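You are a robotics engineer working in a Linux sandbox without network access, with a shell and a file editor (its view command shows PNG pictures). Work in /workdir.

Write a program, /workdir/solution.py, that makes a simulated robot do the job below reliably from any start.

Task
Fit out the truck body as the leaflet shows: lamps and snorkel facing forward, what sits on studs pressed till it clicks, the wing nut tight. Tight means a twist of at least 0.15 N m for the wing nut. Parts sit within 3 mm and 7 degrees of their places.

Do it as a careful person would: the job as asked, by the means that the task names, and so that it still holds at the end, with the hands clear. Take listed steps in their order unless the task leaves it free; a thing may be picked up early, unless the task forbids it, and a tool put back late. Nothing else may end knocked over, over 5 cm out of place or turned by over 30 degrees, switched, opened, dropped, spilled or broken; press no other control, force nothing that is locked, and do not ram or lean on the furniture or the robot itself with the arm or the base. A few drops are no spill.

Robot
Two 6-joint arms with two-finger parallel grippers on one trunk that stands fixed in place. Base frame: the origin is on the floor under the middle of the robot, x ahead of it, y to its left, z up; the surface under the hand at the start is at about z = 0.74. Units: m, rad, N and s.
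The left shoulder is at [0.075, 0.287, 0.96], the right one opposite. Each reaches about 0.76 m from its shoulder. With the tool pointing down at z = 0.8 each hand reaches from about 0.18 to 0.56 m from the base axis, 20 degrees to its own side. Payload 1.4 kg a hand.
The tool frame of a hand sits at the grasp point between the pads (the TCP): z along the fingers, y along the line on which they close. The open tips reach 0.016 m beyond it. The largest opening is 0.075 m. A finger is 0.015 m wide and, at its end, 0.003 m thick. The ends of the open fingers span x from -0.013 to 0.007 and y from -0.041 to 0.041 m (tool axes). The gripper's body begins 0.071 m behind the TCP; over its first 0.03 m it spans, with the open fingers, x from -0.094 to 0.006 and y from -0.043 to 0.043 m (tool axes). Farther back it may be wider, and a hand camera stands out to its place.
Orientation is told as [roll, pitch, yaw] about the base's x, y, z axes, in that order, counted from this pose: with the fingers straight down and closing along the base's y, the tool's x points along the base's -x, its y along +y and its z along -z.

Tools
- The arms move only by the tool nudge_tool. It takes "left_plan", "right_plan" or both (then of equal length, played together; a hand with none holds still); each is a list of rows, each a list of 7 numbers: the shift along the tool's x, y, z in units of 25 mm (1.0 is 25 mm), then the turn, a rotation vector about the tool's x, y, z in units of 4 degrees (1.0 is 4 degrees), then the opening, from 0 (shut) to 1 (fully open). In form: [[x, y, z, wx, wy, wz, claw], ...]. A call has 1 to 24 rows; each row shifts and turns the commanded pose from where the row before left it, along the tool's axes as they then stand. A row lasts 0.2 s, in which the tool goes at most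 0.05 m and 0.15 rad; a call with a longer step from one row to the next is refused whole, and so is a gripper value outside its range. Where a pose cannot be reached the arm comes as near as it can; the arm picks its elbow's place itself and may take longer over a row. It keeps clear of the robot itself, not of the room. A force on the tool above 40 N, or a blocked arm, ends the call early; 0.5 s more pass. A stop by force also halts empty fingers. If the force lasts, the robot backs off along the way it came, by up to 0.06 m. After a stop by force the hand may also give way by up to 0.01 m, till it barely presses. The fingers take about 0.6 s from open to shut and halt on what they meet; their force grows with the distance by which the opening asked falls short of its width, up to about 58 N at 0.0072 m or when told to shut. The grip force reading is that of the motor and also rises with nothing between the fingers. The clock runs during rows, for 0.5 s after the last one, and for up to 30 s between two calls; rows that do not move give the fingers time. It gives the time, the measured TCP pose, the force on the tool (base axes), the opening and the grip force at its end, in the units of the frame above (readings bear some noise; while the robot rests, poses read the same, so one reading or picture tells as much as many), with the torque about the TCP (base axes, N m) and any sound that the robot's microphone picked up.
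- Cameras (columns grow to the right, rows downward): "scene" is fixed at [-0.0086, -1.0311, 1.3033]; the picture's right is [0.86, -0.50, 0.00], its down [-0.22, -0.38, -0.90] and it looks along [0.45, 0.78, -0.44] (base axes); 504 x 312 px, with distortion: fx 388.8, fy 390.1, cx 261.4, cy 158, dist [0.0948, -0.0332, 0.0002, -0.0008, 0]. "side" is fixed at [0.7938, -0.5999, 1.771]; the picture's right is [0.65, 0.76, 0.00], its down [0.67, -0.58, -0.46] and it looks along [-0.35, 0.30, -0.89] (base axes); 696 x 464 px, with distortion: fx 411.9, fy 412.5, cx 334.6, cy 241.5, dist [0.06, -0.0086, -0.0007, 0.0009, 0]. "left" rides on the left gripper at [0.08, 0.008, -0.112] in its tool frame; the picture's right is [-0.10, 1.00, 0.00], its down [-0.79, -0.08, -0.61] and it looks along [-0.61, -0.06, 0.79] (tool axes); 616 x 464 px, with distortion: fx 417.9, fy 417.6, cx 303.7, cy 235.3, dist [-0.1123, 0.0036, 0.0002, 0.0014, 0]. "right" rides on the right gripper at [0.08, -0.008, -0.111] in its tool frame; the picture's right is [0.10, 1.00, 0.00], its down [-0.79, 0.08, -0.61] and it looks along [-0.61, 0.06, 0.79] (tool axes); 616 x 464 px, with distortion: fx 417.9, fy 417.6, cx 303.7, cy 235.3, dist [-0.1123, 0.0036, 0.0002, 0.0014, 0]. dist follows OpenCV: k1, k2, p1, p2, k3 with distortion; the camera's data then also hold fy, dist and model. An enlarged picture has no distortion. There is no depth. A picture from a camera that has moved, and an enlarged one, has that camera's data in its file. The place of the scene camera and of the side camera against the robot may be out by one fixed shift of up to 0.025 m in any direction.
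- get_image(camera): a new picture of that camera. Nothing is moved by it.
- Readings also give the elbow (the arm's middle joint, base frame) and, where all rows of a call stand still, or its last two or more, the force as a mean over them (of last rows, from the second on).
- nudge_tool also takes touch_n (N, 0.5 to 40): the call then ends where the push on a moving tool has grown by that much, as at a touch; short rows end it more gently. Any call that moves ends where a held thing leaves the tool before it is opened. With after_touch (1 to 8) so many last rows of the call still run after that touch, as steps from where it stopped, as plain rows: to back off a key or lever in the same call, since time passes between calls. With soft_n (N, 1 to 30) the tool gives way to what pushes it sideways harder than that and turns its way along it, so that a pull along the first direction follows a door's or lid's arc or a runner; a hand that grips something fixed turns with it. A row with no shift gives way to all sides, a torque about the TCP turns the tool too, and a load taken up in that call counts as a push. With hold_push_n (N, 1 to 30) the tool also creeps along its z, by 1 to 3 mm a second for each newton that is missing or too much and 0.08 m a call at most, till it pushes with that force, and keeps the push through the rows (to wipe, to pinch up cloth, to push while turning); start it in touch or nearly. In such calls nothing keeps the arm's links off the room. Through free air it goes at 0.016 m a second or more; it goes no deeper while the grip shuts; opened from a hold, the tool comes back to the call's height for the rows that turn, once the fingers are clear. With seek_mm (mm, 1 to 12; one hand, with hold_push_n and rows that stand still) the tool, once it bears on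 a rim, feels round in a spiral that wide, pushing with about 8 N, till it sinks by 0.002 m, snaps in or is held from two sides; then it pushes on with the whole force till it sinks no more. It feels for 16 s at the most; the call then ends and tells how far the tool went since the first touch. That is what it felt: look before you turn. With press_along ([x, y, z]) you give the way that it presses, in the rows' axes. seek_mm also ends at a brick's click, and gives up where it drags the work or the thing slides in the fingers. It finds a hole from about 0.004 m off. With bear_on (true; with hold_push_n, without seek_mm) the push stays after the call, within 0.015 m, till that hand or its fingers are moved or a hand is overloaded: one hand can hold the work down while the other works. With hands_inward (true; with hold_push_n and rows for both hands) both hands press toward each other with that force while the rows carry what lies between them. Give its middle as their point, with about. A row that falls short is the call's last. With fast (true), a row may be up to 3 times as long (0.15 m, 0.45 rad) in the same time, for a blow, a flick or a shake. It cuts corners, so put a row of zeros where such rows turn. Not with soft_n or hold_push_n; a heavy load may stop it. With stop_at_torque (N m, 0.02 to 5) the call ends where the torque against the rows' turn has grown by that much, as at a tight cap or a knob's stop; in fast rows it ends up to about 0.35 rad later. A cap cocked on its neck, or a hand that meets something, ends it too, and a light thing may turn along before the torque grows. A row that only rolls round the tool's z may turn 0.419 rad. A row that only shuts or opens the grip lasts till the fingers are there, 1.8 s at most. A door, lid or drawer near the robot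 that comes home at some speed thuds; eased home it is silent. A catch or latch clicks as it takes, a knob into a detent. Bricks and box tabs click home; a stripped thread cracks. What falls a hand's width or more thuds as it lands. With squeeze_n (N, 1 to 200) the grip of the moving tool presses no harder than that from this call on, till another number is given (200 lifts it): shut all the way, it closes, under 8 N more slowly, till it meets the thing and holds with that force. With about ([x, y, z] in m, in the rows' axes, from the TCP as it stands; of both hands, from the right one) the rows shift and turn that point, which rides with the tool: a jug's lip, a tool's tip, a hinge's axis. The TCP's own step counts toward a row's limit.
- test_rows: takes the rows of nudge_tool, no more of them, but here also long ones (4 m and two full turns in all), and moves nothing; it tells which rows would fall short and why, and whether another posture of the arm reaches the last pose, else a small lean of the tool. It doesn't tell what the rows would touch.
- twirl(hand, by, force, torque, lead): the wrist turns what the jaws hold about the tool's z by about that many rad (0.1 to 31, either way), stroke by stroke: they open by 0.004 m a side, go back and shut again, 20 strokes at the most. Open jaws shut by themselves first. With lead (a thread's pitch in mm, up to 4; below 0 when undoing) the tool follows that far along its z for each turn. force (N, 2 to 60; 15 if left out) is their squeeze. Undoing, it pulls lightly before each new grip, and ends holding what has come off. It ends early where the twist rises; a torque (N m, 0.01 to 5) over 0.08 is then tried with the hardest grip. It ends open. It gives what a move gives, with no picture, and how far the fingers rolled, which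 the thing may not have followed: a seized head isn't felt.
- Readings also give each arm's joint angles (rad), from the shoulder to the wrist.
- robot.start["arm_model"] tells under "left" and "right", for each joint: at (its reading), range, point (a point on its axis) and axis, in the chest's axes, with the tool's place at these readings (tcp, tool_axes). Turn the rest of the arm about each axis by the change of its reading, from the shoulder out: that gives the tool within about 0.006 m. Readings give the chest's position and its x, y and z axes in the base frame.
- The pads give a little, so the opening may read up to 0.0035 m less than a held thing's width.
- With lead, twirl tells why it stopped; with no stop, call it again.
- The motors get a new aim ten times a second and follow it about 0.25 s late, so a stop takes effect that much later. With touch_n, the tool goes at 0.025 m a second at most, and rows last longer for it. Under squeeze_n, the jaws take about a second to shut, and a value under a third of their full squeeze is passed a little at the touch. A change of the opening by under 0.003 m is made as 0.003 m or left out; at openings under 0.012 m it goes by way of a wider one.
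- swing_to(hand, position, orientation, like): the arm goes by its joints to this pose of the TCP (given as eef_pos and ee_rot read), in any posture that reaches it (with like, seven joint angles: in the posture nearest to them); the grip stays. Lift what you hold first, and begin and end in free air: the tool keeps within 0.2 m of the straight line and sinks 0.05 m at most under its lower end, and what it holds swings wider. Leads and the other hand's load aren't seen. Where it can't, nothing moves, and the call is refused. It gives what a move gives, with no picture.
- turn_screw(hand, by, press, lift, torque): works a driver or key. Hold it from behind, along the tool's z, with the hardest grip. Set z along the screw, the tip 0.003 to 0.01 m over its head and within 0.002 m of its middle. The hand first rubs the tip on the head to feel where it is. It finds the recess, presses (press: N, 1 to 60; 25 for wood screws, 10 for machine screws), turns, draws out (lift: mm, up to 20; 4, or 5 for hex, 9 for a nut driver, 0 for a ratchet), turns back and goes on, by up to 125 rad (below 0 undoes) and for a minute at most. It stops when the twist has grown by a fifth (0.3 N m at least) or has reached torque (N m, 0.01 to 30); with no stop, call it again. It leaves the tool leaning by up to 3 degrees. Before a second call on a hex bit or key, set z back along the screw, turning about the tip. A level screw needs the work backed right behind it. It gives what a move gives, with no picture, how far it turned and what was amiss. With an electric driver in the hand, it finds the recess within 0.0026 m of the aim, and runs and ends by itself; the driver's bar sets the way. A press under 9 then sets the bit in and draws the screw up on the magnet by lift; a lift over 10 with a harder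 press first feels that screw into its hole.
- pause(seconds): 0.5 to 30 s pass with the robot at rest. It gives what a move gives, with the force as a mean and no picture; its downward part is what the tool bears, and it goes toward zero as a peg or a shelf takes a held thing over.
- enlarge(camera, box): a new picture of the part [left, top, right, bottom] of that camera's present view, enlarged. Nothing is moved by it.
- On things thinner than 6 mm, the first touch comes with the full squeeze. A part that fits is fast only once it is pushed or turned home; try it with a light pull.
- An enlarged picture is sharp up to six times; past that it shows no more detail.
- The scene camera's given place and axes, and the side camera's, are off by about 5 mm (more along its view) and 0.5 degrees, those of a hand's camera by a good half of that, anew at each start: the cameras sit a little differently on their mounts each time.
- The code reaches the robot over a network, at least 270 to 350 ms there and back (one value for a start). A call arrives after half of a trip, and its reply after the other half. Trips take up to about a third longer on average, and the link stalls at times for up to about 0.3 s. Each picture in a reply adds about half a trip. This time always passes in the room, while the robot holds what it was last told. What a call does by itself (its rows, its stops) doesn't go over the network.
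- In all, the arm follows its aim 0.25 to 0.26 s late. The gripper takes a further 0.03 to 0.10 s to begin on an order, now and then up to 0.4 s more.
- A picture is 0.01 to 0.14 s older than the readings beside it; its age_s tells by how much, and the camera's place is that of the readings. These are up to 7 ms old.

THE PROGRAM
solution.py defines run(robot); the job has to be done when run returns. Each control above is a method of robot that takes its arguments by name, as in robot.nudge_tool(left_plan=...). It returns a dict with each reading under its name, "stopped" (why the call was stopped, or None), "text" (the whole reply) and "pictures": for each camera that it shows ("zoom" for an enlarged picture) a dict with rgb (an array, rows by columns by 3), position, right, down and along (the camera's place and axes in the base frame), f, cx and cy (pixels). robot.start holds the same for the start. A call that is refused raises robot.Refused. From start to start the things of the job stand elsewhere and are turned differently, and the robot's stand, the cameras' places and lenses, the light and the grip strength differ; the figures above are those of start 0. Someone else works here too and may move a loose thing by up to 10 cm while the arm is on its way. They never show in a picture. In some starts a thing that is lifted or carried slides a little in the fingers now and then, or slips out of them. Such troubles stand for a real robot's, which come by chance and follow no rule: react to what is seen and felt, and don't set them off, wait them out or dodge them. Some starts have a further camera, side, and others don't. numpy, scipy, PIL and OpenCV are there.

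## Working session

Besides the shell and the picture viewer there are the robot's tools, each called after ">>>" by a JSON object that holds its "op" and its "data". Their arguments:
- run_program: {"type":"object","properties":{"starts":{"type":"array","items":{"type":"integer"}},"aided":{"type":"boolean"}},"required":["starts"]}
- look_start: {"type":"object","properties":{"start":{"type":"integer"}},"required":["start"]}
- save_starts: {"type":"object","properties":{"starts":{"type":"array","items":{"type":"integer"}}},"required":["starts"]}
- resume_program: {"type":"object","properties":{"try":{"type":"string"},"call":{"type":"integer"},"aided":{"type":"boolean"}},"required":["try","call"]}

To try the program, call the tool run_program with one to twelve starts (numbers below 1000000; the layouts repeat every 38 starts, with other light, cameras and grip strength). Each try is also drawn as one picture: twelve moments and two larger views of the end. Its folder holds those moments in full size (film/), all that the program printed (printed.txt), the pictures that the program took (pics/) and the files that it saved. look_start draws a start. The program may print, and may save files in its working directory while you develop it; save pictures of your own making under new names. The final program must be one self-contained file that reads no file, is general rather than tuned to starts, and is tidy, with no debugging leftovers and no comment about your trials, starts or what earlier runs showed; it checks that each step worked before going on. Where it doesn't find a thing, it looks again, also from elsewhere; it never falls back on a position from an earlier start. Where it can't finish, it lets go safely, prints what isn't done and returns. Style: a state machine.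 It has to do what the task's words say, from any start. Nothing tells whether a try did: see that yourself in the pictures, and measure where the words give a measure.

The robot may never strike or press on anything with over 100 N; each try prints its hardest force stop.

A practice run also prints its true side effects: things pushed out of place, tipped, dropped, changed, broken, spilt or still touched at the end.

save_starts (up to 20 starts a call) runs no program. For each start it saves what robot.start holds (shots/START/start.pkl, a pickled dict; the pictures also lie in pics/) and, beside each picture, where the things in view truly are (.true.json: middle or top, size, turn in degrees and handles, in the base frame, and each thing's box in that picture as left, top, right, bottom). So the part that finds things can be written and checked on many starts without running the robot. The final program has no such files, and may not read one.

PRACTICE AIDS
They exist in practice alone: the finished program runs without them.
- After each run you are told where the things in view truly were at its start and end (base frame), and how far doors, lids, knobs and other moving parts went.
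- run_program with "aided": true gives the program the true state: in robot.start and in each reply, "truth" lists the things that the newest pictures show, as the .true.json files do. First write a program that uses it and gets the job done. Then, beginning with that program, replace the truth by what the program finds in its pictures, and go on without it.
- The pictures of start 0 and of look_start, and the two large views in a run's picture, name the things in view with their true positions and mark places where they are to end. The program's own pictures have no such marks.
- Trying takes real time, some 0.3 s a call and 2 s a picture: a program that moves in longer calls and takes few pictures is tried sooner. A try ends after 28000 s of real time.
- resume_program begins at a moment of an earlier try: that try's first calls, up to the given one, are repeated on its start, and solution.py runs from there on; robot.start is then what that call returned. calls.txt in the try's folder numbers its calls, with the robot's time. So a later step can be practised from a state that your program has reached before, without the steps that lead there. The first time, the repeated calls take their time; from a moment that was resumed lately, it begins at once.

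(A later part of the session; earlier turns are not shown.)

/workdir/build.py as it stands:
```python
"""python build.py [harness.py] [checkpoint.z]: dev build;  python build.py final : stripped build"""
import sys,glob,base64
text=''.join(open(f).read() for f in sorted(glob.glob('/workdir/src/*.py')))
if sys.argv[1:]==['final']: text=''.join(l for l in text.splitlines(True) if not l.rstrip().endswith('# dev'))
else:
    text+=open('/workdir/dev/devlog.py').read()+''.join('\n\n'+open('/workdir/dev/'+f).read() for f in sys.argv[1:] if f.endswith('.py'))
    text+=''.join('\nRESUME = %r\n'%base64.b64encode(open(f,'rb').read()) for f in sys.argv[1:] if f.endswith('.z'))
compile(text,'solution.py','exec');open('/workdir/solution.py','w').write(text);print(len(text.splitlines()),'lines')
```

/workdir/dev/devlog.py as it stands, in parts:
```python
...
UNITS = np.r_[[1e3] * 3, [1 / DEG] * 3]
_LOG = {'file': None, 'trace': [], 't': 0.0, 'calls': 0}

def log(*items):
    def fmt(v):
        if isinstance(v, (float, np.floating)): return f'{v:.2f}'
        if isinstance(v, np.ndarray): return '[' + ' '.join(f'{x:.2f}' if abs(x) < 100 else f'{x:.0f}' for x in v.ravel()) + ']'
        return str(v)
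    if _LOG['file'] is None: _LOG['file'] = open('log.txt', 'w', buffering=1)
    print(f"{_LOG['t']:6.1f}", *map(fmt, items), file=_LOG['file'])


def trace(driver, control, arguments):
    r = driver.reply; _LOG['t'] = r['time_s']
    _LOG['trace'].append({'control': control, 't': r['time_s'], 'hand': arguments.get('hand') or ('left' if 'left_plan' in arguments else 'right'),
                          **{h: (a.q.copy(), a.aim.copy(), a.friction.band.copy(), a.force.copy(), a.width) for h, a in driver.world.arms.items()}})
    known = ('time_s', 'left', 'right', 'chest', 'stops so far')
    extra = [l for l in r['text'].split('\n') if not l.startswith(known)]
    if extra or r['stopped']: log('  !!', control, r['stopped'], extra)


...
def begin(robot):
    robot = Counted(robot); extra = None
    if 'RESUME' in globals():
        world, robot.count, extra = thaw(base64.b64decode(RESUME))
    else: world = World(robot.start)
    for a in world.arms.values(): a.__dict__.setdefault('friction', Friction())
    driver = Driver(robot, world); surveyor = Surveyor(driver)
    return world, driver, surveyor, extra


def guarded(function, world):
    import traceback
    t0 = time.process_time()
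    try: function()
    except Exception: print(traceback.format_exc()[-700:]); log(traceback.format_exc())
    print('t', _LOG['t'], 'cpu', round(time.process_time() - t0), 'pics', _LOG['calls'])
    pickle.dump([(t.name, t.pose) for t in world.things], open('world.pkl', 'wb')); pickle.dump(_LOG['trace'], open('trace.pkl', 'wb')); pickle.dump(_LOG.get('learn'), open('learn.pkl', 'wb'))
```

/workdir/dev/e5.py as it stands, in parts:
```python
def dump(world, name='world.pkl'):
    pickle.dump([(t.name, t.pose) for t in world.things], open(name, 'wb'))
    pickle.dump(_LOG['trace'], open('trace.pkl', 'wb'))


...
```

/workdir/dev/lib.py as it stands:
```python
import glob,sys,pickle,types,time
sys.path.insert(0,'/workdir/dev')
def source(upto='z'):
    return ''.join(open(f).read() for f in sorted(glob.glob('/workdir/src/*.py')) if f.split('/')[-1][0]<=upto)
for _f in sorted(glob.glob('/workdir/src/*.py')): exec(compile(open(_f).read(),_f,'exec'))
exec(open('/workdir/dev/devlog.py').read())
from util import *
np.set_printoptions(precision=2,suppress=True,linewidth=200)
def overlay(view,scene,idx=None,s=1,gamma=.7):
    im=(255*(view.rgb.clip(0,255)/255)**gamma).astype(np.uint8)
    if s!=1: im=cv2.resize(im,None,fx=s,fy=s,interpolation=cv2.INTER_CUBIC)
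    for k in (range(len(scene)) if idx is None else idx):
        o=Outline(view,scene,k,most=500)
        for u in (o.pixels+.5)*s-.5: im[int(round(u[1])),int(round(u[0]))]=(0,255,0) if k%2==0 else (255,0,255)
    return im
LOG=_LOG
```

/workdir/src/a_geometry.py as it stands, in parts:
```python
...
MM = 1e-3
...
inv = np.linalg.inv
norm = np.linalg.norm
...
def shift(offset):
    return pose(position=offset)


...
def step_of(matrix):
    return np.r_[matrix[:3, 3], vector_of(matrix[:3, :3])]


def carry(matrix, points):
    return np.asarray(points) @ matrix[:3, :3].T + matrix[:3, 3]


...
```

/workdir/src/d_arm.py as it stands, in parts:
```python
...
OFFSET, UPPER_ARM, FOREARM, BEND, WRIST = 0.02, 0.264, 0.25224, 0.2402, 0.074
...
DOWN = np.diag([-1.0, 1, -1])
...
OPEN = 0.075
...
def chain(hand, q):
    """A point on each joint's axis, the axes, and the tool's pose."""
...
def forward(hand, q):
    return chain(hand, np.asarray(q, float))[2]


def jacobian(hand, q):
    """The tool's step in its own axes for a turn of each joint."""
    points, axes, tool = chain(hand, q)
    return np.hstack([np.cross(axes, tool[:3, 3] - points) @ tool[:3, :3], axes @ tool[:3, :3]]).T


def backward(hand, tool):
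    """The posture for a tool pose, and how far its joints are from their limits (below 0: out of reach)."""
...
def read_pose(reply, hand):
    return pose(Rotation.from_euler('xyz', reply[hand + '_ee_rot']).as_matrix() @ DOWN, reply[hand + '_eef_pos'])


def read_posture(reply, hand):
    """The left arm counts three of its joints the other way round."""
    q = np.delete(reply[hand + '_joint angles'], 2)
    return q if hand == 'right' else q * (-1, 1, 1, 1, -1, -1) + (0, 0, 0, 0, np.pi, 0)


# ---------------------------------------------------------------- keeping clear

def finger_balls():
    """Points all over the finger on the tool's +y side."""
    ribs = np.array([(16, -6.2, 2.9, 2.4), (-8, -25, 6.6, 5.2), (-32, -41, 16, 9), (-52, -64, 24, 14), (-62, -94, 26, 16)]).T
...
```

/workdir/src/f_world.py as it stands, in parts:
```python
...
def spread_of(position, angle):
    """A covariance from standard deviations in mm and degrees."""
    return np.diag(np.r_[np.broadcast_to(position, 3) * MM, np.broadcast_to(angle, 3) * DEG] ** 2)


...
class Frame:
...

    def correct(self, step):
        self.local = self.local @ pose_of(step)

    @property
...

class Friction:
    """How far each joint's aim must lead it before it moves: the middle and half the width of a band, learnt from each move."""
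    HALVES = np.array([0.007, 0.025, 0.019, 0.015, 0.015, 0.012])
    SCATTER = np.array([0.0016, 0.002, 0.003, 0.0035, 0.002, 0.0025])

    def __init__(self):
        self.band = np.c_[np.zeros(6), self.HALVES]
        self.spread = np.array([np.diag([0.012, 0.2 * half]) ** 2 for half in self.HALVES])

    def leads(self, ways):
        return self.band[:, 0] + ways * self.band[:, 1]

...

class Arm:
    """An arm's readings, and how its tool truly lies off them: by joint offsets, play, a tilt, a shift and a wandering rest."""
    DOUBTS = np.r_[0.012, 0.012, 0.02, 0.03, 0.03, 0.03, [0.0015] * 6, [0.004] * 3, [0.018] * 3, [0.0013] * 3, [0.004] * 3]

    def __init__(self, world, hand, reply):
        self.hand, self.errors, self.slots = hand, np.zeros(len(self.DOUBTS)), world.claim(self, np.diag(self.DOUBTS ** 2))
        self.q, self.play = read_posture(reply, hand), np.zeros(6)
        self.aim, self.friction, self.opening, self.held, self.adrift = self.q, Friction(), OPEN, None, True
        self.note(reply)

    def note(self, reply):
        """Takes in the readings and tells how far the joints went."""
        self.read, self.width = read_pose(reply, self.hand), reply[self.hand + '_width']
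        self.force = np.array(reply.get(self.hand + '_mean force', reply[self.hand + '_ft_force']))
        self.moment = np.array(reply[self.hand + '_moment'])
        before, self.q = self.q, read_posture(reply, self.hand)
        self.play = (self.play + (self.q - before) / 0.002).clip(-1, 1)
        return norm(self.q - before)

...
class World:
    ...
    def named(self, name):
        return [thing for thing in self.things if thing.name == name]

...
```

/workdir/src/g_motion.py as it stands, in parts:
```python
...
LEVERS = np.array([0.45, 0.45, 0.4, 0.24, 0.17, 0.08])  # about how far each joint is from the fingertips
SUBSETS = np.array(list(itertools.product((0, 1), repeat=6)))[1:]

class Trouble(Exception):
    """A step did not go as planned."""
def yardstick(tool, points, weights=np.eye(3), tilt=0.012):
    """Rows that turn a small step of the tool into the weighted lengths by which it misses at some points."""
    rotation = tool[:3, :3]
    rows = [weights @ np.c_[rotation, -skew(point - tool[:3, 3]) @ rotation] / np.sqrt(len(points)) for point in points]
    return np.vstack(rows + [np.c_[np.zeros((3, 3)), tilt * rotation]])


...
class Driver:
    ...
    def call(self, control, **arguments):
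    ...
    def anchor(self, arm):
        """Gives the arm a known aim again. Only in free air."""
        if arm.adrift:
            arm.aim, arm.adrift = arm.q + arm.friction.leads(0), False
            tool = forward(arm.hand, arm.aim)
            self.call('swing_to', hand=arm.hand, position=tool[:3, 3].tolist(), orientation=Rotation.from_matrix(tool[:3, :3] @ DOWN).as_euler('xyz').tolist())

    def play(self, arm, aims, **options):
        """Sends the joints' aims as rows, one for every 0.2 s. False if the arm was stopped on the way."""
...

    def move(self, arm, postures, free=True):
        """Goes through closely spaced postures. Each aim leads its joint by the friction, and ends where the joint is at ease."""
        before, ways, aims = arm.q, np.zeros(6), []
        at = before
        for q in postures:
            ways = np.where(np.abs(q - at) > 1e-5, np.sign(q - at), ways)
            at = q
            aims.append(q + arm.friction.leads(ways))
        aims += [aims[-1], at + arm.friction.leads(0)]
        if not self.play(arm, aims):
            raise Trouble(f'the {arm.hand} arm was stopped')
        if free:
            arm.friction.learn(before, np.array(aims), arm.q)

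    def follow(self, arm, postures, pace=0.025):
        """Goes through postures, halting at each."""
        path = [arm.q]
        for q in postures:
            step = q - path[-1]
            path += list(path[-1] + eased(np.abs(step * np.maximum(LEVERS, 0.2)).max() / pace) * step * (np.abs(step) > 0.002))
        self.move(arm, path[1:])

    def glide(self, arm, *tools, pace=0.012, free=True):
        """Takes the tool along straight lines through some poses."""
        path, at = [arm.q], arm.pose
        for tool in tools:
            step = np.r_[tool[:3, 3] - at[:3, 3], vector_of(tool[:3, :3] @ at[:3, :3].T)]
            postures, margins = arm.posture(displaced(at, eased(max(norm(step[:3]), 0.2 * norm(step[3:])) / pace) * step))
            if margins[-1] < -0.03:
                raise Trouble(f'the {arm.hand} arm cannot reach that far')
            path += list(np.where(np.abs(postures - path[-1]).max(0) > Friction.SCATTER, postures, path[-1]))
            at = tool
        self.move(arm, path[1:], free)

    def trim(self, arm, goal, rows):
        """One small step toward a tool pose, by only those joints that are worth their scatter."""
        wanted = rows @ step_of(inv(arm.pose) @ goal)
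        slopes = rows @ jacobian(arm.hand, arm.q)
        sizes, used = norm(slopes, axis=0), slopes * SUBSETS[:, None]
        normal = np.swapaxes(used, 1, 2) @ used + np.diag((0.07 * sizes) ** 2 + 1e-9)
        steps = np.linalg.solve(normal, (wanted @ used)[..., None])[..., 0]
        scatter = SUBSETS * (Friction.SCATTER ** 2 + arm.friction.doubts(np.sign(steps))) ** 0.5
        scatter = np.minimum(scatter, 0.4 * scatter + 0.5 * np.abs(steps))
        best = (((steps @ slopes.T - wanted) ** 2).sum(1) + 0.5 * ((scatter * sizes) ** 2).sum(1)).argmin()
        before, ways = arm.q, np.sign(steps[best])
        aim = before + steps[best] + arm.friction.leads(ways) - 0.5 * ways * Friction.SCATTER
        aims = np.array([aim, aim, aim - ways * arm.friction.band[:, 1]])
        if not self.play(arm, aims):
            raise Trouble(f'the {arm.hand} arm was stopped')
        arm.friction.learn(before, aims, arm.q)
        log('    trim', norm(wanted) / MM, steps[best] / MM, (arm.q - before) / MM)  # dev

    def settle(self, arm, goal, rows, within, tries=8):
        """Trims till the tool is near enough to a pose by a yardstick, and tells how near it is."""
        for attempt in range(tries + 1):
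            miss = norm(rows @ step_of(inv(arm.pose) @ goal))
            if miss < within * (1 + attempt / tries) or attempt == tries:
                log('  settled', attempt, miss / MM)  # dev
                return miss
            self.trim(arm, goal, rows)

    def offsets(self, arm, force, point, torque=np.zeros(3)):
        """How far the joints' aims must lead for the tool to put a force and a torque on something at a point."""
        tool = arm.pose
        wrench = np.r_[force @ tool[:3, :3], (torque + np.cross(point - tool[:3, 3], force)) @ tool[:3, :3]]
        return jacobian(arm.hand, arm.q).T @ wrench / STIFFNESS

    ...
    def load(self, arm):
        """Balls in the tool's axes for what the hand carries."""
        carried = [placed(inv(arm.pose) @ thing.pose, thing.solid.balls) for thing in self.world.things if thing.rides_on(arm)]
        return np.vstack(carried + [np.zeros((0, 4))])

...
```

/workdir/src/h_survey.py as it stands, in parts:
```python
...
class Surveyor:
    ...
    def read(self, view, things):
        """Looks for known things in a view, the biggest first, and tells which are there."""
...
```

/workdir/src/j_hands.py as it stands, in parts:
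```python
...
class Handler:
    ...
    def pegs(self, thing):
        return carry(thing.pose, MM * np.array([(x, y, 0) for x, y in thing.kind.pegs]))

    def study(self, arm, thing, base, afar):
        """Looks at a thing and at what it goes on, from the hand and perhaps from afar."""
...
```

```bash
cd /workdir/dev && python - <<'EOF'
from lib import *
np.set_printoptions(precision=1,suppress=True,linewidth=220)
O=pickle.load(open('/workdir/runs/021_start14/out.pkl','rb'))
for m in range(7):
    R=np.array([(o[3]+o[2])/2-o[1] for o in O if o[0]==m])*1e3;P=np.array([o[4] for o in O if o[0]==m])*1e3
    C=np.corrcoef(R.T);print(m,R.mean(0),R.std(0),'corr23,34,16',C[1,2].round(2),C[2,3].round(2),C[0,5].round(2),'pos',P.std(0))
q=O[0][2];J=jacobian('right',q)
for sp,sr in((.5,1.5),(.7,2),(1,2),(1,3)):
    S=inv(J)@np.diag([sp]*3+[sr]*3)**2@inv(J).T;d=np.sqrt(np.diag(S));print(sp,sr,d,(S/np.outer(d,d))[[1,2,0],[2,3,5]].round(2))
O=pickle.load(open('/workdir/runs/026_start14/out.pkl','rb'))
q=O[0][2];J=jacobian('left',q)
R=np.array([o[2] for o in O if o[0]=='all'])*1e3;print(R.std(0),np.corrcoef(R.T)[[1,2,0],[2,3,5]].round(2))
for sp,sr in((.5,1.5),(.7,2),(1,2),(1,3)):
    S=inv(J)@np.diag([sp]*3+[sr]*3)**2@inv(J).T;d=np.sqrt(np.diag(S));print(sp,sr,d,(S/np.outer(d,d))[[1,2,0],[2,3,5]].round(2))
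EOF
```

```text
0 [ -5.7 -17.3 -26.2  -2.  -33.7 -10.4] [1.8 2.4 2.8 2.1 1.4 1.4] corr23,34,16 -0.72 -0.62 0.27 pos [0.6 0.5 0.6]
1 [ -5.9 -17.8 -28.8  -1.3 -35.4 -14.2] [1.6 4.1 4.3 2.6 1.5 1.6] corr23,34,16 -0.88 -0.64 -0.19 pos [0.8 0.5 0.7]
2 [ -7.5 -17.3 -30.6   5.2 -30.4 -12.9] [1.8 2.2 3.1 3.9 1.8 2.5] corr23,34,16 -0.56 -0.56 0.39 pos [0.8 0.8 0.8]
3 [ -7.1 -20.2 -30.9   6.4 -27.4 -13.6] [1.6 3.  2.8 2.1 1.9 2.9] corr23,34,16 -0.71 -0.36 0.54 pos [0.5 0.8 0.7]
4 [ -7.5 -22.6 -29.8   7.2 -26.9 -14.7] [1.8 2.8 4.5 3.6 1.8 1.4] corr23,34,16 -0.73 -0.91 0.3 pos [0.5 0.4 0.8]
5 [ -4.3 -16.2 -32.2  11.6 -25.6 -13.3] [2.5 3.7 5.7 4.4 1.8 3.8] corr23,34,16 -0.79 -0.88 0.71 pos [1.  0.5 0.9]
6 [ -7.2 -14.9 -15.9 -16.6 -19.8 -16.6] [1.2 1.8 2.  2.8 1.2 1.1] corr23,34,16 -0.66 -0.28 0.17 pos [0.7 0.4 0.4]
0.5 1.5 [1.5 2.5 3.7 2.8 1.5 2.1] [-0.8 -0.8  0.7]
0.7 2 [2.1 3.4 5.2 3.8 2.  2.8] [-0.8 -0.8  0.7]
1 2 [2.9 4.4 7.  4.9 2.  3.4] [-0.8 -0.8  0.8]
1 3 [3.1 4.9 7.5 5.6 2.9 4.1] [-0.8 -0.8  0.7]
[1.7 4.9 9.4 4.1 2.3 3.3] [-0.7 -0.7  0.6]
0.5 1.5 [1.1 4.1 8.2 5.4 1.7 1.8] [-1.  -0.9  0.5]
0.7 2 [ 1.5  5.7 11.2  7.3  2.3  2.4] [-1.  -0.9  0.5]
1 2 [ 2.   7.4 14.6  8.9  2.4  2.7] [-1.  -0.9  0.7]
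1 3 [ 2.1  8.2 16.3 10.7  3.5  3.6] [-1.  -0.9  0.5]
```

```bash
cd /workdir
cat > dev/e11.py <<'EOF'
def run(robot):
    W, D, S, extra = begin(robot); H = Handler(S); rng = np.random.default_rng(0)
    def go():
        arm = W.arms['right']; half = Friction.HALVES
        def swing(aim):
            T = forward('right', aim); arm.aim = aim; t = _LOG['t']
            D.call('swing_to', hand='right', position=T[:3, 3].tolist(), orientation=Rotation.from_matrix(T[:3, :3] @ DOWN).as_euler('xyz').tolist()); return _LOG['t'] - t
        def edges(tag, mid, by_swing=False):
            lag = []
            for k in range(6):
                s = (-1) ** k; aim = mid + s * (half + 0.02)
                if by_swing: dt = swing(aim)
                else: D.play(arm, list(np.linspace(arm.aim, aim, 4)[1:]) + [aim]); dt = 0
                lag.append(aim - (arm.q + backward('right', arm.read)[0]) / 2)
            a, b = np.mean(lag[::2], 0), np.mean(lag[1::2], 0)
            log(tag, 'centre', ((a + b) / 2 / MM).round(), 'half', ((a - b) / 2 / MM).round(), dt)
        home = arm.q.copy()
        edges('as found', home); swing(home); edges('anchored', home); edges('swings', home, True)
        for q in ([-0.9, 0.5, 1.5, 1.1, 1.57, 0], [-0.9, 0.8, 1.1, 0.6, 1.2, 0.8], [-1.1, 0.2, 1.9, 0.4, 2.2, -1.2], [-0.7, 0.7, 0.9, 1.3, 1.9, 1.4]):
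            q = np.array(q); log(q, forward('right', q)[:3, 3])
            D.play(arm, list(np.linspace(arm.aim, q, 16)[1:])); edges('by rows', q); swing(q); edges('anchored', q); edges('swings', q, True)
    guarded(go, W)
EOF
python build.py e11.py runs/018_start14/k0133_cooleraligned.z; cd dev; python - <<'EOF'
from lib import *
for q in ([-0.9, 0.5, 1.5, 1.1, 1.57, 0], [-0.9, 0.8, 1.1, 0.6, 1.2, 0.8], [-1.1, 0.2, 1.9, 0.4, 2.2, -1.2], [-0.7, 0.7, 0.9, 1.3, 1.9, 1.4]): print(forward('right',q)[:3,3])
EOF
```

```text
2108 lines
[ 0.28 -0.58  0.9 ]
[ 0.48 -0.69  0.93]
[ 0.13 -0.73  0.99]
[ 0.43 -0.62  0.97]
```

>>> {"op": "resume_program", "data": {"try": "018_start14", "call": 133}}

```text
start 14: the program ran to its end; ended at 484 s after 101 calls; force stops 0; side effects: cool box is still touched; picture: runs/027_start14/film.png
truly, at the start (base frame, m): truck body middle [0.467, -0.247, 0.818], turned -87.0 degrees; fuel can middle [0.628, 0.021, 0.763], turned 53.0 degrees; water can middle [0.315, -0.161, 0.763], turned -80.0 degrees; model extinguisher middle [0.545, 0.228, 0.763], turned 74.0 degrees; spare tyre middle [0.313, 0.284, 0.757], turned 80.0 degrees; roof rack middle [0.546, -0.646, 0.756], turned -160.0 degrees; spot lamp middle [0.253, -0.17, 0.747], turned 170.0 degrees; spot lamp middle [0.263, -0.276, 0.747], turned -32.0 degrees; spot lamp middle [0.289, -0.427, 0.747], turned -64.0 degrees; spot lamp middle [0.296, -0.593, 0.747], turned 5.0 degrees; recovery board middle [0.272, -0.079, 0.756], turned -83.0 degrees; recovery board middle [0.322, -0.072, 0.756], turned -83.0 degrees; cargo case middle [0.309, -0.222, 0.754], turned -171.0 degrees; snorkel middle [0.31, -0.683, 0.748], turned 10.0 degrees; winch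 middle [0.617, -0.305, 0.751], turned -77.0 degrees; bull bar middle [0.382, -0.65, 0.748], turned -170.0 degrees
truly, at the end (base frame, m): truck body middle [0.467, -0.247, 0.818], turned -87.0 degrees; water can middle [0.315, -0.161, 0.763], turned -80.0 degrees; spare tyre middle [0.313, 0.284, 0.757], turned 80.0 degrees; roof rack middle [0.546, -0.646, 0.756], turned -160.0 degrees; spot lamp middle [0.253, -0.17, 0.747], turned 170.0 degrees; spot lamp middle [0.263, -0.276, 0.747], turned -32.0 degrees; spot lamp middle [0.289, -0.427, 0.747], turned -64.0 degrees; spot lamp middle [0.296, -0.593, 0.747], turned 5.0 degrees; recovery board middle [0.272, -0.079, 0.756], turned -83.0 degrees; recovery board middle [0.322, -0.072, 0.756], turned -83.0 degrees; cargo case middle [0.309, -0.222, 0.754], turned -171.0 degrees; snorkel middle [0.31, -0.683, 0.748], turned 10.0 degrees; winch middle [0.617, -0.305, 0.751], turned -77.0 degrees; bull bar middle [0.382, -0.65, 0.748], turned -170.0 degrees; cool box middle [0.411, -0.141, 0.839], turned -87.0 degrees; wing nut middle [0.355, 0.079, 0.747], turned 150.0 degrees
t 483.5 cpu 0 pics 0
```

```bash
cd /workdir && cut -c1-200 runs/027_start14/log.txt | sed 's/\.00//g'
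```

```text
 333.7 as found centre [4 3 -5 -0 1 2] half [8 7 16 20 16 13] 0
 344.5 anchored centre [-5 2 -0 -4 -5 -2] half [7 8 15 19 17 13] 0
 351.0 swings centre [0 -0 -3 0 -0 -1] half [7 3 14 23 25 20] 1
 351.0 [-0.90 0.50 1.50 1.10 1.57 0] [0.28 -0.58 0.90]
 364.7 by rows centre [-0 -5 2 -3 -1 -1] half [6 22 11 17 16 12] 0
 375.6 anchored centre [1 -1 2 -6 -0 2] half [7 22 10 16 17 13] 0
 382.1 swings centre [1 -4 -4 0 1 0] half [5 19 15 19 24 20] 1.10
 382.1 [-0.90 0.80 1.10 0.60 1.20 0.80] [0.48 -0.69 0.93]
 395.9 by rows centre [-1 1 -13 4 -2 -1] half [4 23 16 12 17 11] 0
 406.6 anchored centre [1 -3 -8 3 -2 2] half [4 29 7 22 17 10] 0
 413.0 swings centre [-0 -5 -7 1 -4 -0] half [3 33 16 28 27 19] 1
 413.0 [-1.10 0.20 1.90 0.40 2.20 -1.20] [0.13 -0.73 0.99]
 430.9 by rows centre [-0 -0 -1 -4 1 -2] half [7 17 14 17 20 11] 0
 441.9 anchored centre [2 -1 -4 4 3 3] half [7 18 14 18 20 14] 0
 448.3 swings centre [0 -4 -3 -3 5 -1] half [5 16 16 22 28 18] 1.10
 448.3 [-0.70 0.70 0.90 1.30 1.90 1.40] [0.43 -0.62 0.97]
 465.8 by rows centre [1 -6 6 -5 2 1] half [5 25 9 18 17 10] 0
 477.1 anchored centre [-0 -8 9 -6 1 -1] half [6 24 9 17 17 11] 0
 483.5 swings centre [-0 -8 -2 -2 2 -1] half [4 26 20 22 25 19] 1.10
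```

```bash
cd /workdir
python - <<'EOF'
p='/workdir/src/f_world.py';s=open(p).read()
a=s.index("class Friction:");b=s.index("class Arm:")
s=s[:a]+s[b:]
s=s.replace("self.aim, self.friction, self.opening, self.held, self.adrift = self.q, Friction(), OPEN, None, True","self.aim, self.learnt, self.opening, self.held, self.adrift = self.q, np.zeros((2, 6)), OPEN, None, True")
s=s.replace('''        before, self.q = self.q, read_posture(reply, self.hand)
''','''        before, self.q = self.q, read_posture(reply, self.hand)
''')
s=s.replace('''    def correct(self, step):
        self.errors = self.errors + step
''','''    def leads(self, q, ways):
        """How far each joint's aim must lead to move it one way (1, -1) against its friction, or to leave it at ease (0)."""
        reach = UPPER_ARM * np.sin(q[1]) + FOREARM * np.sin(q[1] + q[2] - BEND)
        friction = np.array([0.006, max(0.074 * reach - 0.006, 0.006), 0.013, 0.017, 0.017, 0.012])
        return ways * friction + ((1 + ways) * self.learnt[0] + (1 - ways) * self.learnt[1]) / 2

    def learn(self, wanted, ways):
        self.learnt += 0.35 * np.array([ways > 0, ways < 0]) * (wanted - self.q).clip(-0.015, 0.015)
        self.learnt = 0.97 * self.learnt.clip(-0.04, 0.04)

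    def correct(self, step):
        self.errors = self.errors + step
''')
open(p,'w').write(s)

p='/workdir/src/d_arm.py';s=open(p).read()
a=s.index("def read_posture");b=s.index("# ---------------------------------------------------------------- keeping clear")
s=s[:a]+'''def read_posture(reply, hand):
    """The joints' coarse readings (the left arm counts three the other way round), refined by the pose that is read."""
    q = np.delete(reply[hand + '_joint angles'], 2)
    q = q if hand == 'right' else q * (-1, 1, 1, 1, -1, -1) + (0, 0, 0, 0, np.pi, 0)
    weights = np.repeat((7, 1), 3)
    slopes, miss = weights[:, None] * jacobian(hand, q), weights * step_of(inv(forward(hand, q)) @ read_pose(reply, hand))
    return q + np.linalg.solve(slopes.T @ slopes + np.eye(6), slopes.T @ miss)


'''+s[b:]
open(p,'w').write(s)

p='/workdir/src/g_motion.py';s=open(p).read()
s=s.replace("arm.aim, arm.adrift = arm.q + arm.friction.leads(0), False","arm.aim, arm.adrift = arm.q + arm.leads(arm.q, 0), False")
a=s.index("    def move(");b=s.index("    def follow")
s=s[:a]+'''    def move(self, arm, postures, free=True):
        """Goes through closely spaced postures. Each aim leads its joint by the friction, and ends where the joint is at ease."""
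        at, ways, aims = arm.q, np.zeros(6), []
        for q in postures:
            at, ways = q, np.where(np.abs(q - at) > 1e-5, np.sign(q - at), ways)
            aims.append(q + arm.leads(q, ways))
        if not self.play(arm, aims + [aims[-1], aims[-1], at + arm.leads(at, 0)]):
            raise Trouble(f'the {arm.hand} arm was stopped')
        if free:
            arm.learn(at, ways)

'''+s[b:]
s=s.replace("np.abs(postures - path[-1]).max(0) > Friction.SCATTER","np.abs(postures - path[-1]).max(0) > 0.002")
a=s.index("    def trim(");b=s.index("    def settle")
s=s[:a]+'''    def trim(self, arm, goal, rows):
        """One small step toward a tool pose, by only those joints that are worth their scatter."""
        wanted, steering = rows @ step_of(inv(arm.pose) @ goal), jacobian(arm.hand, arm.q)
        slopes = rows @ steering
        used, scatter = slopes * SUBSETS[:, None], np.linalg.solve(steering, np.sqrt(SCATTER))
        normal = np.swapaxes(used, 1, 2) @ used + np.diag((0.07 * norm(slopes, axis=0)) ** 2 + 1e-9)
        steps = np.linalg.solve(normal, (wanted @ used)[..., None])[..., 0]
        strays = 0.7 * ((used @ scatter) ** 2).sum((1, 2)) + 0.3 * ((used * norm(scatter, axis=1)) ** 2).sum((1, 2))
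        step, before = steps[(((steps @ slopes.T - wanted) ** 2).sum(1) + 0.3 * strays).argmin()], arm.q
        self.move(arm, [arm.q + step])
        log('    trim', norm(wanted) / MM, (step / MM).round(), ((arm.q - before) / MM).round())  # dev

'''+s[b:]
s=s.replace('''SUBSETS =''','''SCATTER = spread_of(0.55, 0.1)  # of what the tool makes of a command
SUBSETS =''')
open(p,'w').write(s)
p='/workdir/dev/devlog.py';s=open(p).read()
s=s.replace("a.friction.band.copy()","a.learnt.copy()").replace("a.__dict__.setdefault('friction', Friction())","a.__dict__.setdefault('learnt', np.zeros((2, 6)))").replace("; pickle.dump(_LOG.get('learn'), open('learn.pkl', 'wb'))","")
s=s.replace("def log(*items):\n","def log(*items):\n").replace("f'{x:.2f}' if abs(x) < 100 else f'{x:.0f}'","f'{x:.2f}' if abs(x) < 100 and x != round(x) else f'{x:.0f}'")
open(p,'w').write(s)
EOF
cat > dev/e12.py <<'EOF'
def land(H, arm, base, seat, force):
    D = H.driver; thing = arm.held
    gap = (inv(base.pose @ seat) @ thing.pose)[2, 3] - thing.kind.entry * MM
    point = H.pegs(thing).mean(0); e = np.eye(6)[1]
    points, axes, _ = chain(arm.hand, arm.q); way = np.cross(axes[1], point - points[1])
    start = arm.q + arm.leads(arm.q, e)
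    touch = start + e * max(gap, 0) / -way[2]
    push = D.offsets(arm, -force * Z, point)
    D.play(arm, [start, touch] + [touch + s * push for s in (.25, .5, .75, 1, 1)])


def run(robot):
    W, D, S, extra = begin(robot); H = Handler(S); rng = np.random.default_rng(0)
    def go():
        seat, hand = extra; arm = W.arms[hand]; thing = arm.held; base = W.named('truck')[0]
        state = lambda tag: log('  ' + tag, step_of(inv(base.pose @ seat) @ thing.pose) * UNITS, 'F', arm.force, arm.width / MM)
        D.glide(arm, H.goal(arm, base, seat, 0.02)); H.study(arm, thing, base, False)
        for k in range(12):
            offset = rng.normal(0, 0.0007, 3) * (1, 1, 0) * (k > 1)
            point = H.pegs(thing).mean(0); points, axes, _ = chain(arm.hand, arm.q); way = np.cross(axes[1], point - points[1]); way /= way[2]
            for n in range(2):
                goal = shift(offset + 0.0035 * way) @ H.goal(arm, base, seat, 0.0055)
                if n == 0: D.glide(arm, goal, free=False)
                weights = np.eye(3) - np.outer(way, Z) + 0.15 * np.outer(Z, Z)
                D.settle(arm, goal, yardstick(arm.pose, H.pegs(thing), weights), 0.4 * MM, 8)
                H.study(arm, thing, base, False); state('hover')
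            rel = inv(base.pose @ seat); p = carry(rel, H.pegs(thing)); w = rel[:3, :3] @ way
            log('  expect', (p - np.outer(p[:, 2] - 0.0055, w))[:, :2] / MM - thing.kind.pegs)
            land(H, arm, base, seat, 4); state('landed'); H.study(arm, thing, base, False); state('seen')
            D.glide(arm, shift(0.008 * Z) @ arm.pose, free=False); state('lifted')
    guarded(go, W)
EOF
python build.py e12.py runs/018_start14/k0133_cooleraligned.z
```

```text
2090 lines
```

>>> {"op": "resume_program", "data": {"try": "018_start14", "call": 133}}

```text
start 14: the program ran to its end; ended at 582 s after 169 calls; force stops 0; side effects: cool box is still touched; picture: runs/028_start14/film.png
truly, at the start (base frame, m): truck body middle [0.467, -0.247, 0.818], turned -87.0 degrees; fuel can middle [0.628, 0.021, 0.763], turned 53.0 degrees; water can middle [0.315, -0.161, 0.763], turned -80.0 degrees; model extinguisher middle [0.545, 0.228, 0.763], turned 74.0 degrees; spare tyre middle [0.313, 0.284, 0.757], turned 80.0 degrees; roof rack middle [0.546, -0.646, 0.756], turned -160.0 degrees; spot lamp middle [0.253, -0.17, 0.747], turned 170.0 degrees; spot lamp middle [0.263, -0.276, 0.747], turned -32.0 degrees; spot lamp middle [0.289, -0.427, 0.747], turned -64.0 degrees; spot lamp middle [0.296, -0.593, 0.747], turned 5.0 degrees; recovery board middle [0.272, -0.079, 0.756], turned -83.0 degrees; recovery board middle [0.322, -0.072, 0.756], turned -83.0 degrees; cargo case middle [0.309, -0.222, 0.754], turned -171.0 degrees; snorkel middle [0.31, -0.683, 0.748], turned 10.0 degrees; winch middle [0.617, -0.305, 0.751], turned -77.0 degrees; bull bar middle [0.382, -0.65, 0.748], turned -170.0 degrees
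truly, at the end (base frame, m): truck body middle [0.467, -0.247, 0.818], turned -87.0 degrees; water can middle [0.315, -0.161, 0.763], turned -80.0 degrees; spare tyre middle [0.313, 0.284, 0.757], turned 80.0 degrees; roof rack middle [0.546, -0.646, 0.756], turned -160.0 degrees; spot lamp middle [0.253, -0.17, 0.747], turned 170.0 degrees; spot lamp middle [0.263, -0.276, 0.747], turned -32.0 degrees; spot lamp middle [0.289, -0.427, 0.747], turned -64.0 degrees; spot lamp middle [0.296, -0.593, 0.747], turned 5.0 degrees; recovery board middle [0.272, -0.079, 0.756], turned -83.0 degrees; recovery board middle [0.322, -0.072, 0.756], turned -83.0 degrees; cargo case middle [0.309, -0.222, 0.754], turned -171.0 degrees; snorkel middle [0.31, -0.683, 0.748], turned 10.0 degrees; winch middle [0.617, -0.305, 0.751], turned -77.0 degrees; bull bar middle [0.382, -0.65, 0.748], turned -170.0 degrees; cool box middle [0.413, -0.138, 0.834], turned -88.0 degrees; wing nut middle [0.355, 0.079, 0.747], turned 150.0 degrees
t 581.6 cpu 11 pics 37
```

```bash
cd /workdir && grep -v "   see\|   grid\|  ->\|trim" runs/028_start14/log.txt | cut -c1-150 | head -130
```

```text
 341.6   settled 8 2.01
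 341.6   hover [1.68 0.77 6.57 -0.39 0.04 -1.73] F [4.40 -5.20 0.70] 50.00
 348.9   settled 4 0.50
 348.9   hover [-0.35 -0.47 8.31 -0.54 0.46 -1.30] F [-0.70 0.30 0] 50.00
 348.9   expect [0.52 -0.05 -0.06 0.00]
 351.8   landed [1.21 0.64 1.35 -0.22 0.00 -1.31] F [1.10 -0.40 6.80] 50.00
 354.5   lifted [2.14 0.93 6.49 -0.13 -0.22 -1.24] F [-4.40 4.50 -1.60] 50.00
 359.6   settled 2 0.38
 359.6   hover [-0.54 -0.34 8.50 0.25 0.01 -0.57] F [-0.50 0.80 0.40] 50.00
 359.6   settled 0 0.31
 359.6   hover [-0.57 -0.35 8.45 0.26 0.01 -0.58] F [-0.50 0.80 0.40] 50.00
 359.6   expect [0.24 0.18 -0.08 0.16]
 363.3   landed [1.08 0.77 1.16 0.64 -0.53 -0.61] F [-0.20 0.70 4.20] 50.00
 366.0   lifted [2.21 0.10 4.16 0.66 -0.60 -0.43] F [-0.10 -0.80 -0.60] 50.00
 379.8   settled 7 0.61
 379.8   hover [0.45 1.42 9.73 -0.36 0.65 -0.11] F [3.60 -3.50 -0.20] 50.00
 393.5   settled 8 1.72
 393.5   hover [-1.19 -2.68 8.64 -1.52 1.05 -0.13] F [3.70 -3.70 1.30] 50.00
 393.5   expect [-0.54 -2.19 -0.43 -2.05]
 396.5   landed [-0.58 -2.19 5.68 -1.33 0.82 -0.17] F [-1.40 0.20 7.30] 50.00
 399.2   lifted [-0.10 -1.90 14.83 -1.15 0.66 -0.23] F [1.20 -2.30 0.20] 50.00
 407.5   settled 4 0.51
 407.5   hover [-0.21 0.23 10.15 -0.51 -0.06 -1.44] F [2.20 -1.80 0.80] 50.00
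 418.2   settled 6 0.62
 418.2   hover [-0.65 0.60 7.68 -0.27 -0.17 -1.51] F [1 -1.50 -0.20] 50.00
 418.2   expect [0.16 0.94 -0.56 0.97]
 421.2   landed [-0.05 1.09 5.38 -0.11 -0.37 -1.55] F [-4.10 5.20 6.70] 50.00
 423.9   lifted [-0.94 0.30 16.03 -0.19 -0.17 -1.62] F [3 -2.70 1.50] 50.00
 432.4   settled 4 0.48
 432.4   hover [0.51 0.89 7.73 0.24 -0.48 -0.56] F [5.90 -5.80 1.40] 50.00
 439.5   settled 4 0.46
 439.5   hover [0.11 1.76 8.17 0.34 -0.30 -1.26] F [5 -6.10 1.40] 50.00
 439.5   expect [0.98 2.20 0.33 2.18]
 442.6   landed [0.51 2.04 6.07 0.44 -0.47 -1.31] F [3.20 -3.70 8.70] 50.00
 445.3   lifted [3.05 4.57 9.93 0.84 -0.87 -1.29] F [-5 4.10 -1.70] 50.00
 452.1   settled 3 0.33
 452.1   hover [0.28 0.24 7.98 0.08 -0.25 -0.43] F [4.80 -6 1.10] 50.00
 459.3   settled 4 0.58
 459.3   hover [-0.66 -0.74 9.59 -0.35 0.27 -0.35] F [2.10 -3.20 0.30] 50.00
 459.3   expect [0.29 -0.05 0.16 -0.02]
 462.2   landed [0.10 -0.12 7.00 -0.17 0.03 -0.35] F [-3.10 3.30 7.10] 50.00
 464.9   lifted [3.30 2.70 9.09 0.43 -0.69 -0.42] F [4.30 -6 -0.20] 50.00
 473.2   settled 4 0.38
 473.2   hover [-0.28 -0.55 10.11 0.03 0.10 0.66] F [3.90 -4.40 1.50] 50.00
 475.5   settled 1 0.20
 475.5   hover [-0.16 -1.38 10.16 -0.22 0.03 0.17] F [2.80 -3.70 0.80] 50.00
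 475.5   expect [0.80 -0.58 0.91 -0.56]
 478.4   landed [0.33 -0.89 7.69 -0.08 -0.16 0.15] F [-2.80 2.80 6.40] 50.00
 481.1   lifted [3.46 1.39 11.25 0.46 -0.85 0.19] F [3.60 -2.50 0.50] 50.00
 492.7   settled 6 0.67
 492.7   hover [-0.28 -1.81 9.90 -0.66 0.21 -1.90] F [1.10 -3.20 -0.40] 50.00
 503.2   settled 6 0.36
 503.2   hover [-0.30 -1.38 8.82 -0.07 0.59 -0.21] F [4 -3.60 1.60] 50.00
 503.2   expect [0.45 -0.82 0.36 -0.81]
 506.1   landed [-0.37 -1.26 8.30 -0.08 0.57 -0.25] F [2.30 -2 8.50] 50.00
 509.0   lifted [3.48 1.90 9.29 0.66 -0.29 -0.23] F [4.90 -4.50 -0.30] 50.00
 517.3   settled 4 0.48
 517.3   hover [-0.71 -1.08 8.36 -0.14 0.07 -1.14] F [3.80 -3.10 1] 50.00
 517.3   settled 0 0.40
 517.3   hover [-0.61 -1.13 8.37 -0.13 0.03 -1.16] F [3.80 -3.10 1] 50.00
 517.3   expect [0.29 -0.64 -0.27 -0.62]
 520.9   landed [-0.37 -0.88 6.27 -0.04 -0.09 -1.22] F [-1.20 2.40 8.20] 50.00
 523.6   lifted [1.63 1.01 13.54 0.46 -0.56 -1.12] F [4.80 -3.80 0.90] 50.00
 538.9   settled 8 2.70
 538.9   hover [2.73 1.90 3.12 0.12 -0.58 -0.14] F [6.90 -8.40 1.50] 50.00
 547.7   settled 5 0.38
 547.7   hover [-0.22 0.53 8.25 -0.34 0.52 -0.36] F [0.10 1.20 -0.80] 50.00
 547.7   expect [0.43 0.97 0.29 1.00]
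 550.7   landed [-0.22 0.64 8.10 -0.32 0.53 -0.39] F [1.60 -1.10 7.40] 50.00
 553.6   lifted [1.17 1.85 15.51 -0.29 0.53 -0.44] F [3.10 -3.40 0.60] 50.00
 562.0   settled 4 0.38
 562.0   hover [-0.55 0.98 7.98 -0.10 0.52 -0.12] F [-1.70 0.70 -1] 50.00
 564.3   settled 1 0.31
 564.3   hover [-0.55 -0.02 8.07 -0.38 0.50 -0.67] F [1.40 -3.20 0.40] 50.00
 564.3   expect [0.13 0.39 -0.16 0.42]
 567.2   landed [-0.35 0.25 7.65 -0.34 0.45 -0.66] F [-5.40 4.30 5.80] 50.00
 570.0   lifted [-0.58 0.12 15.34 -0.28 0.43 -0.66] F [4.50 -4.90 0.10] 50.00
 571.8   settled 0 0.36
 571.8   hover [-0.20 -1.51 9.92 -0.21 -0.01 0.02] F [-0.80 -0.90 -0.60] 50.00
 575.8   settled 2 0.38
 575.8   hover [0.29 -1.41 10.10 -0.40 0.00 -0.78] F [5.50 -6.20 2.20] 50.00
 575.8   expect [1.40 -0.67 1.06 -0.64]
 578.9   landed [0.92 -0.77 7.44 -0.24 -0.18 -0.85] F [-3.60 3.80 7.30] 50.00
 581.6   lifted [2.87 1.17 13.17 0.24 -0.62 -0.81] F [2.10 -3.20 1.10] 50.00
```

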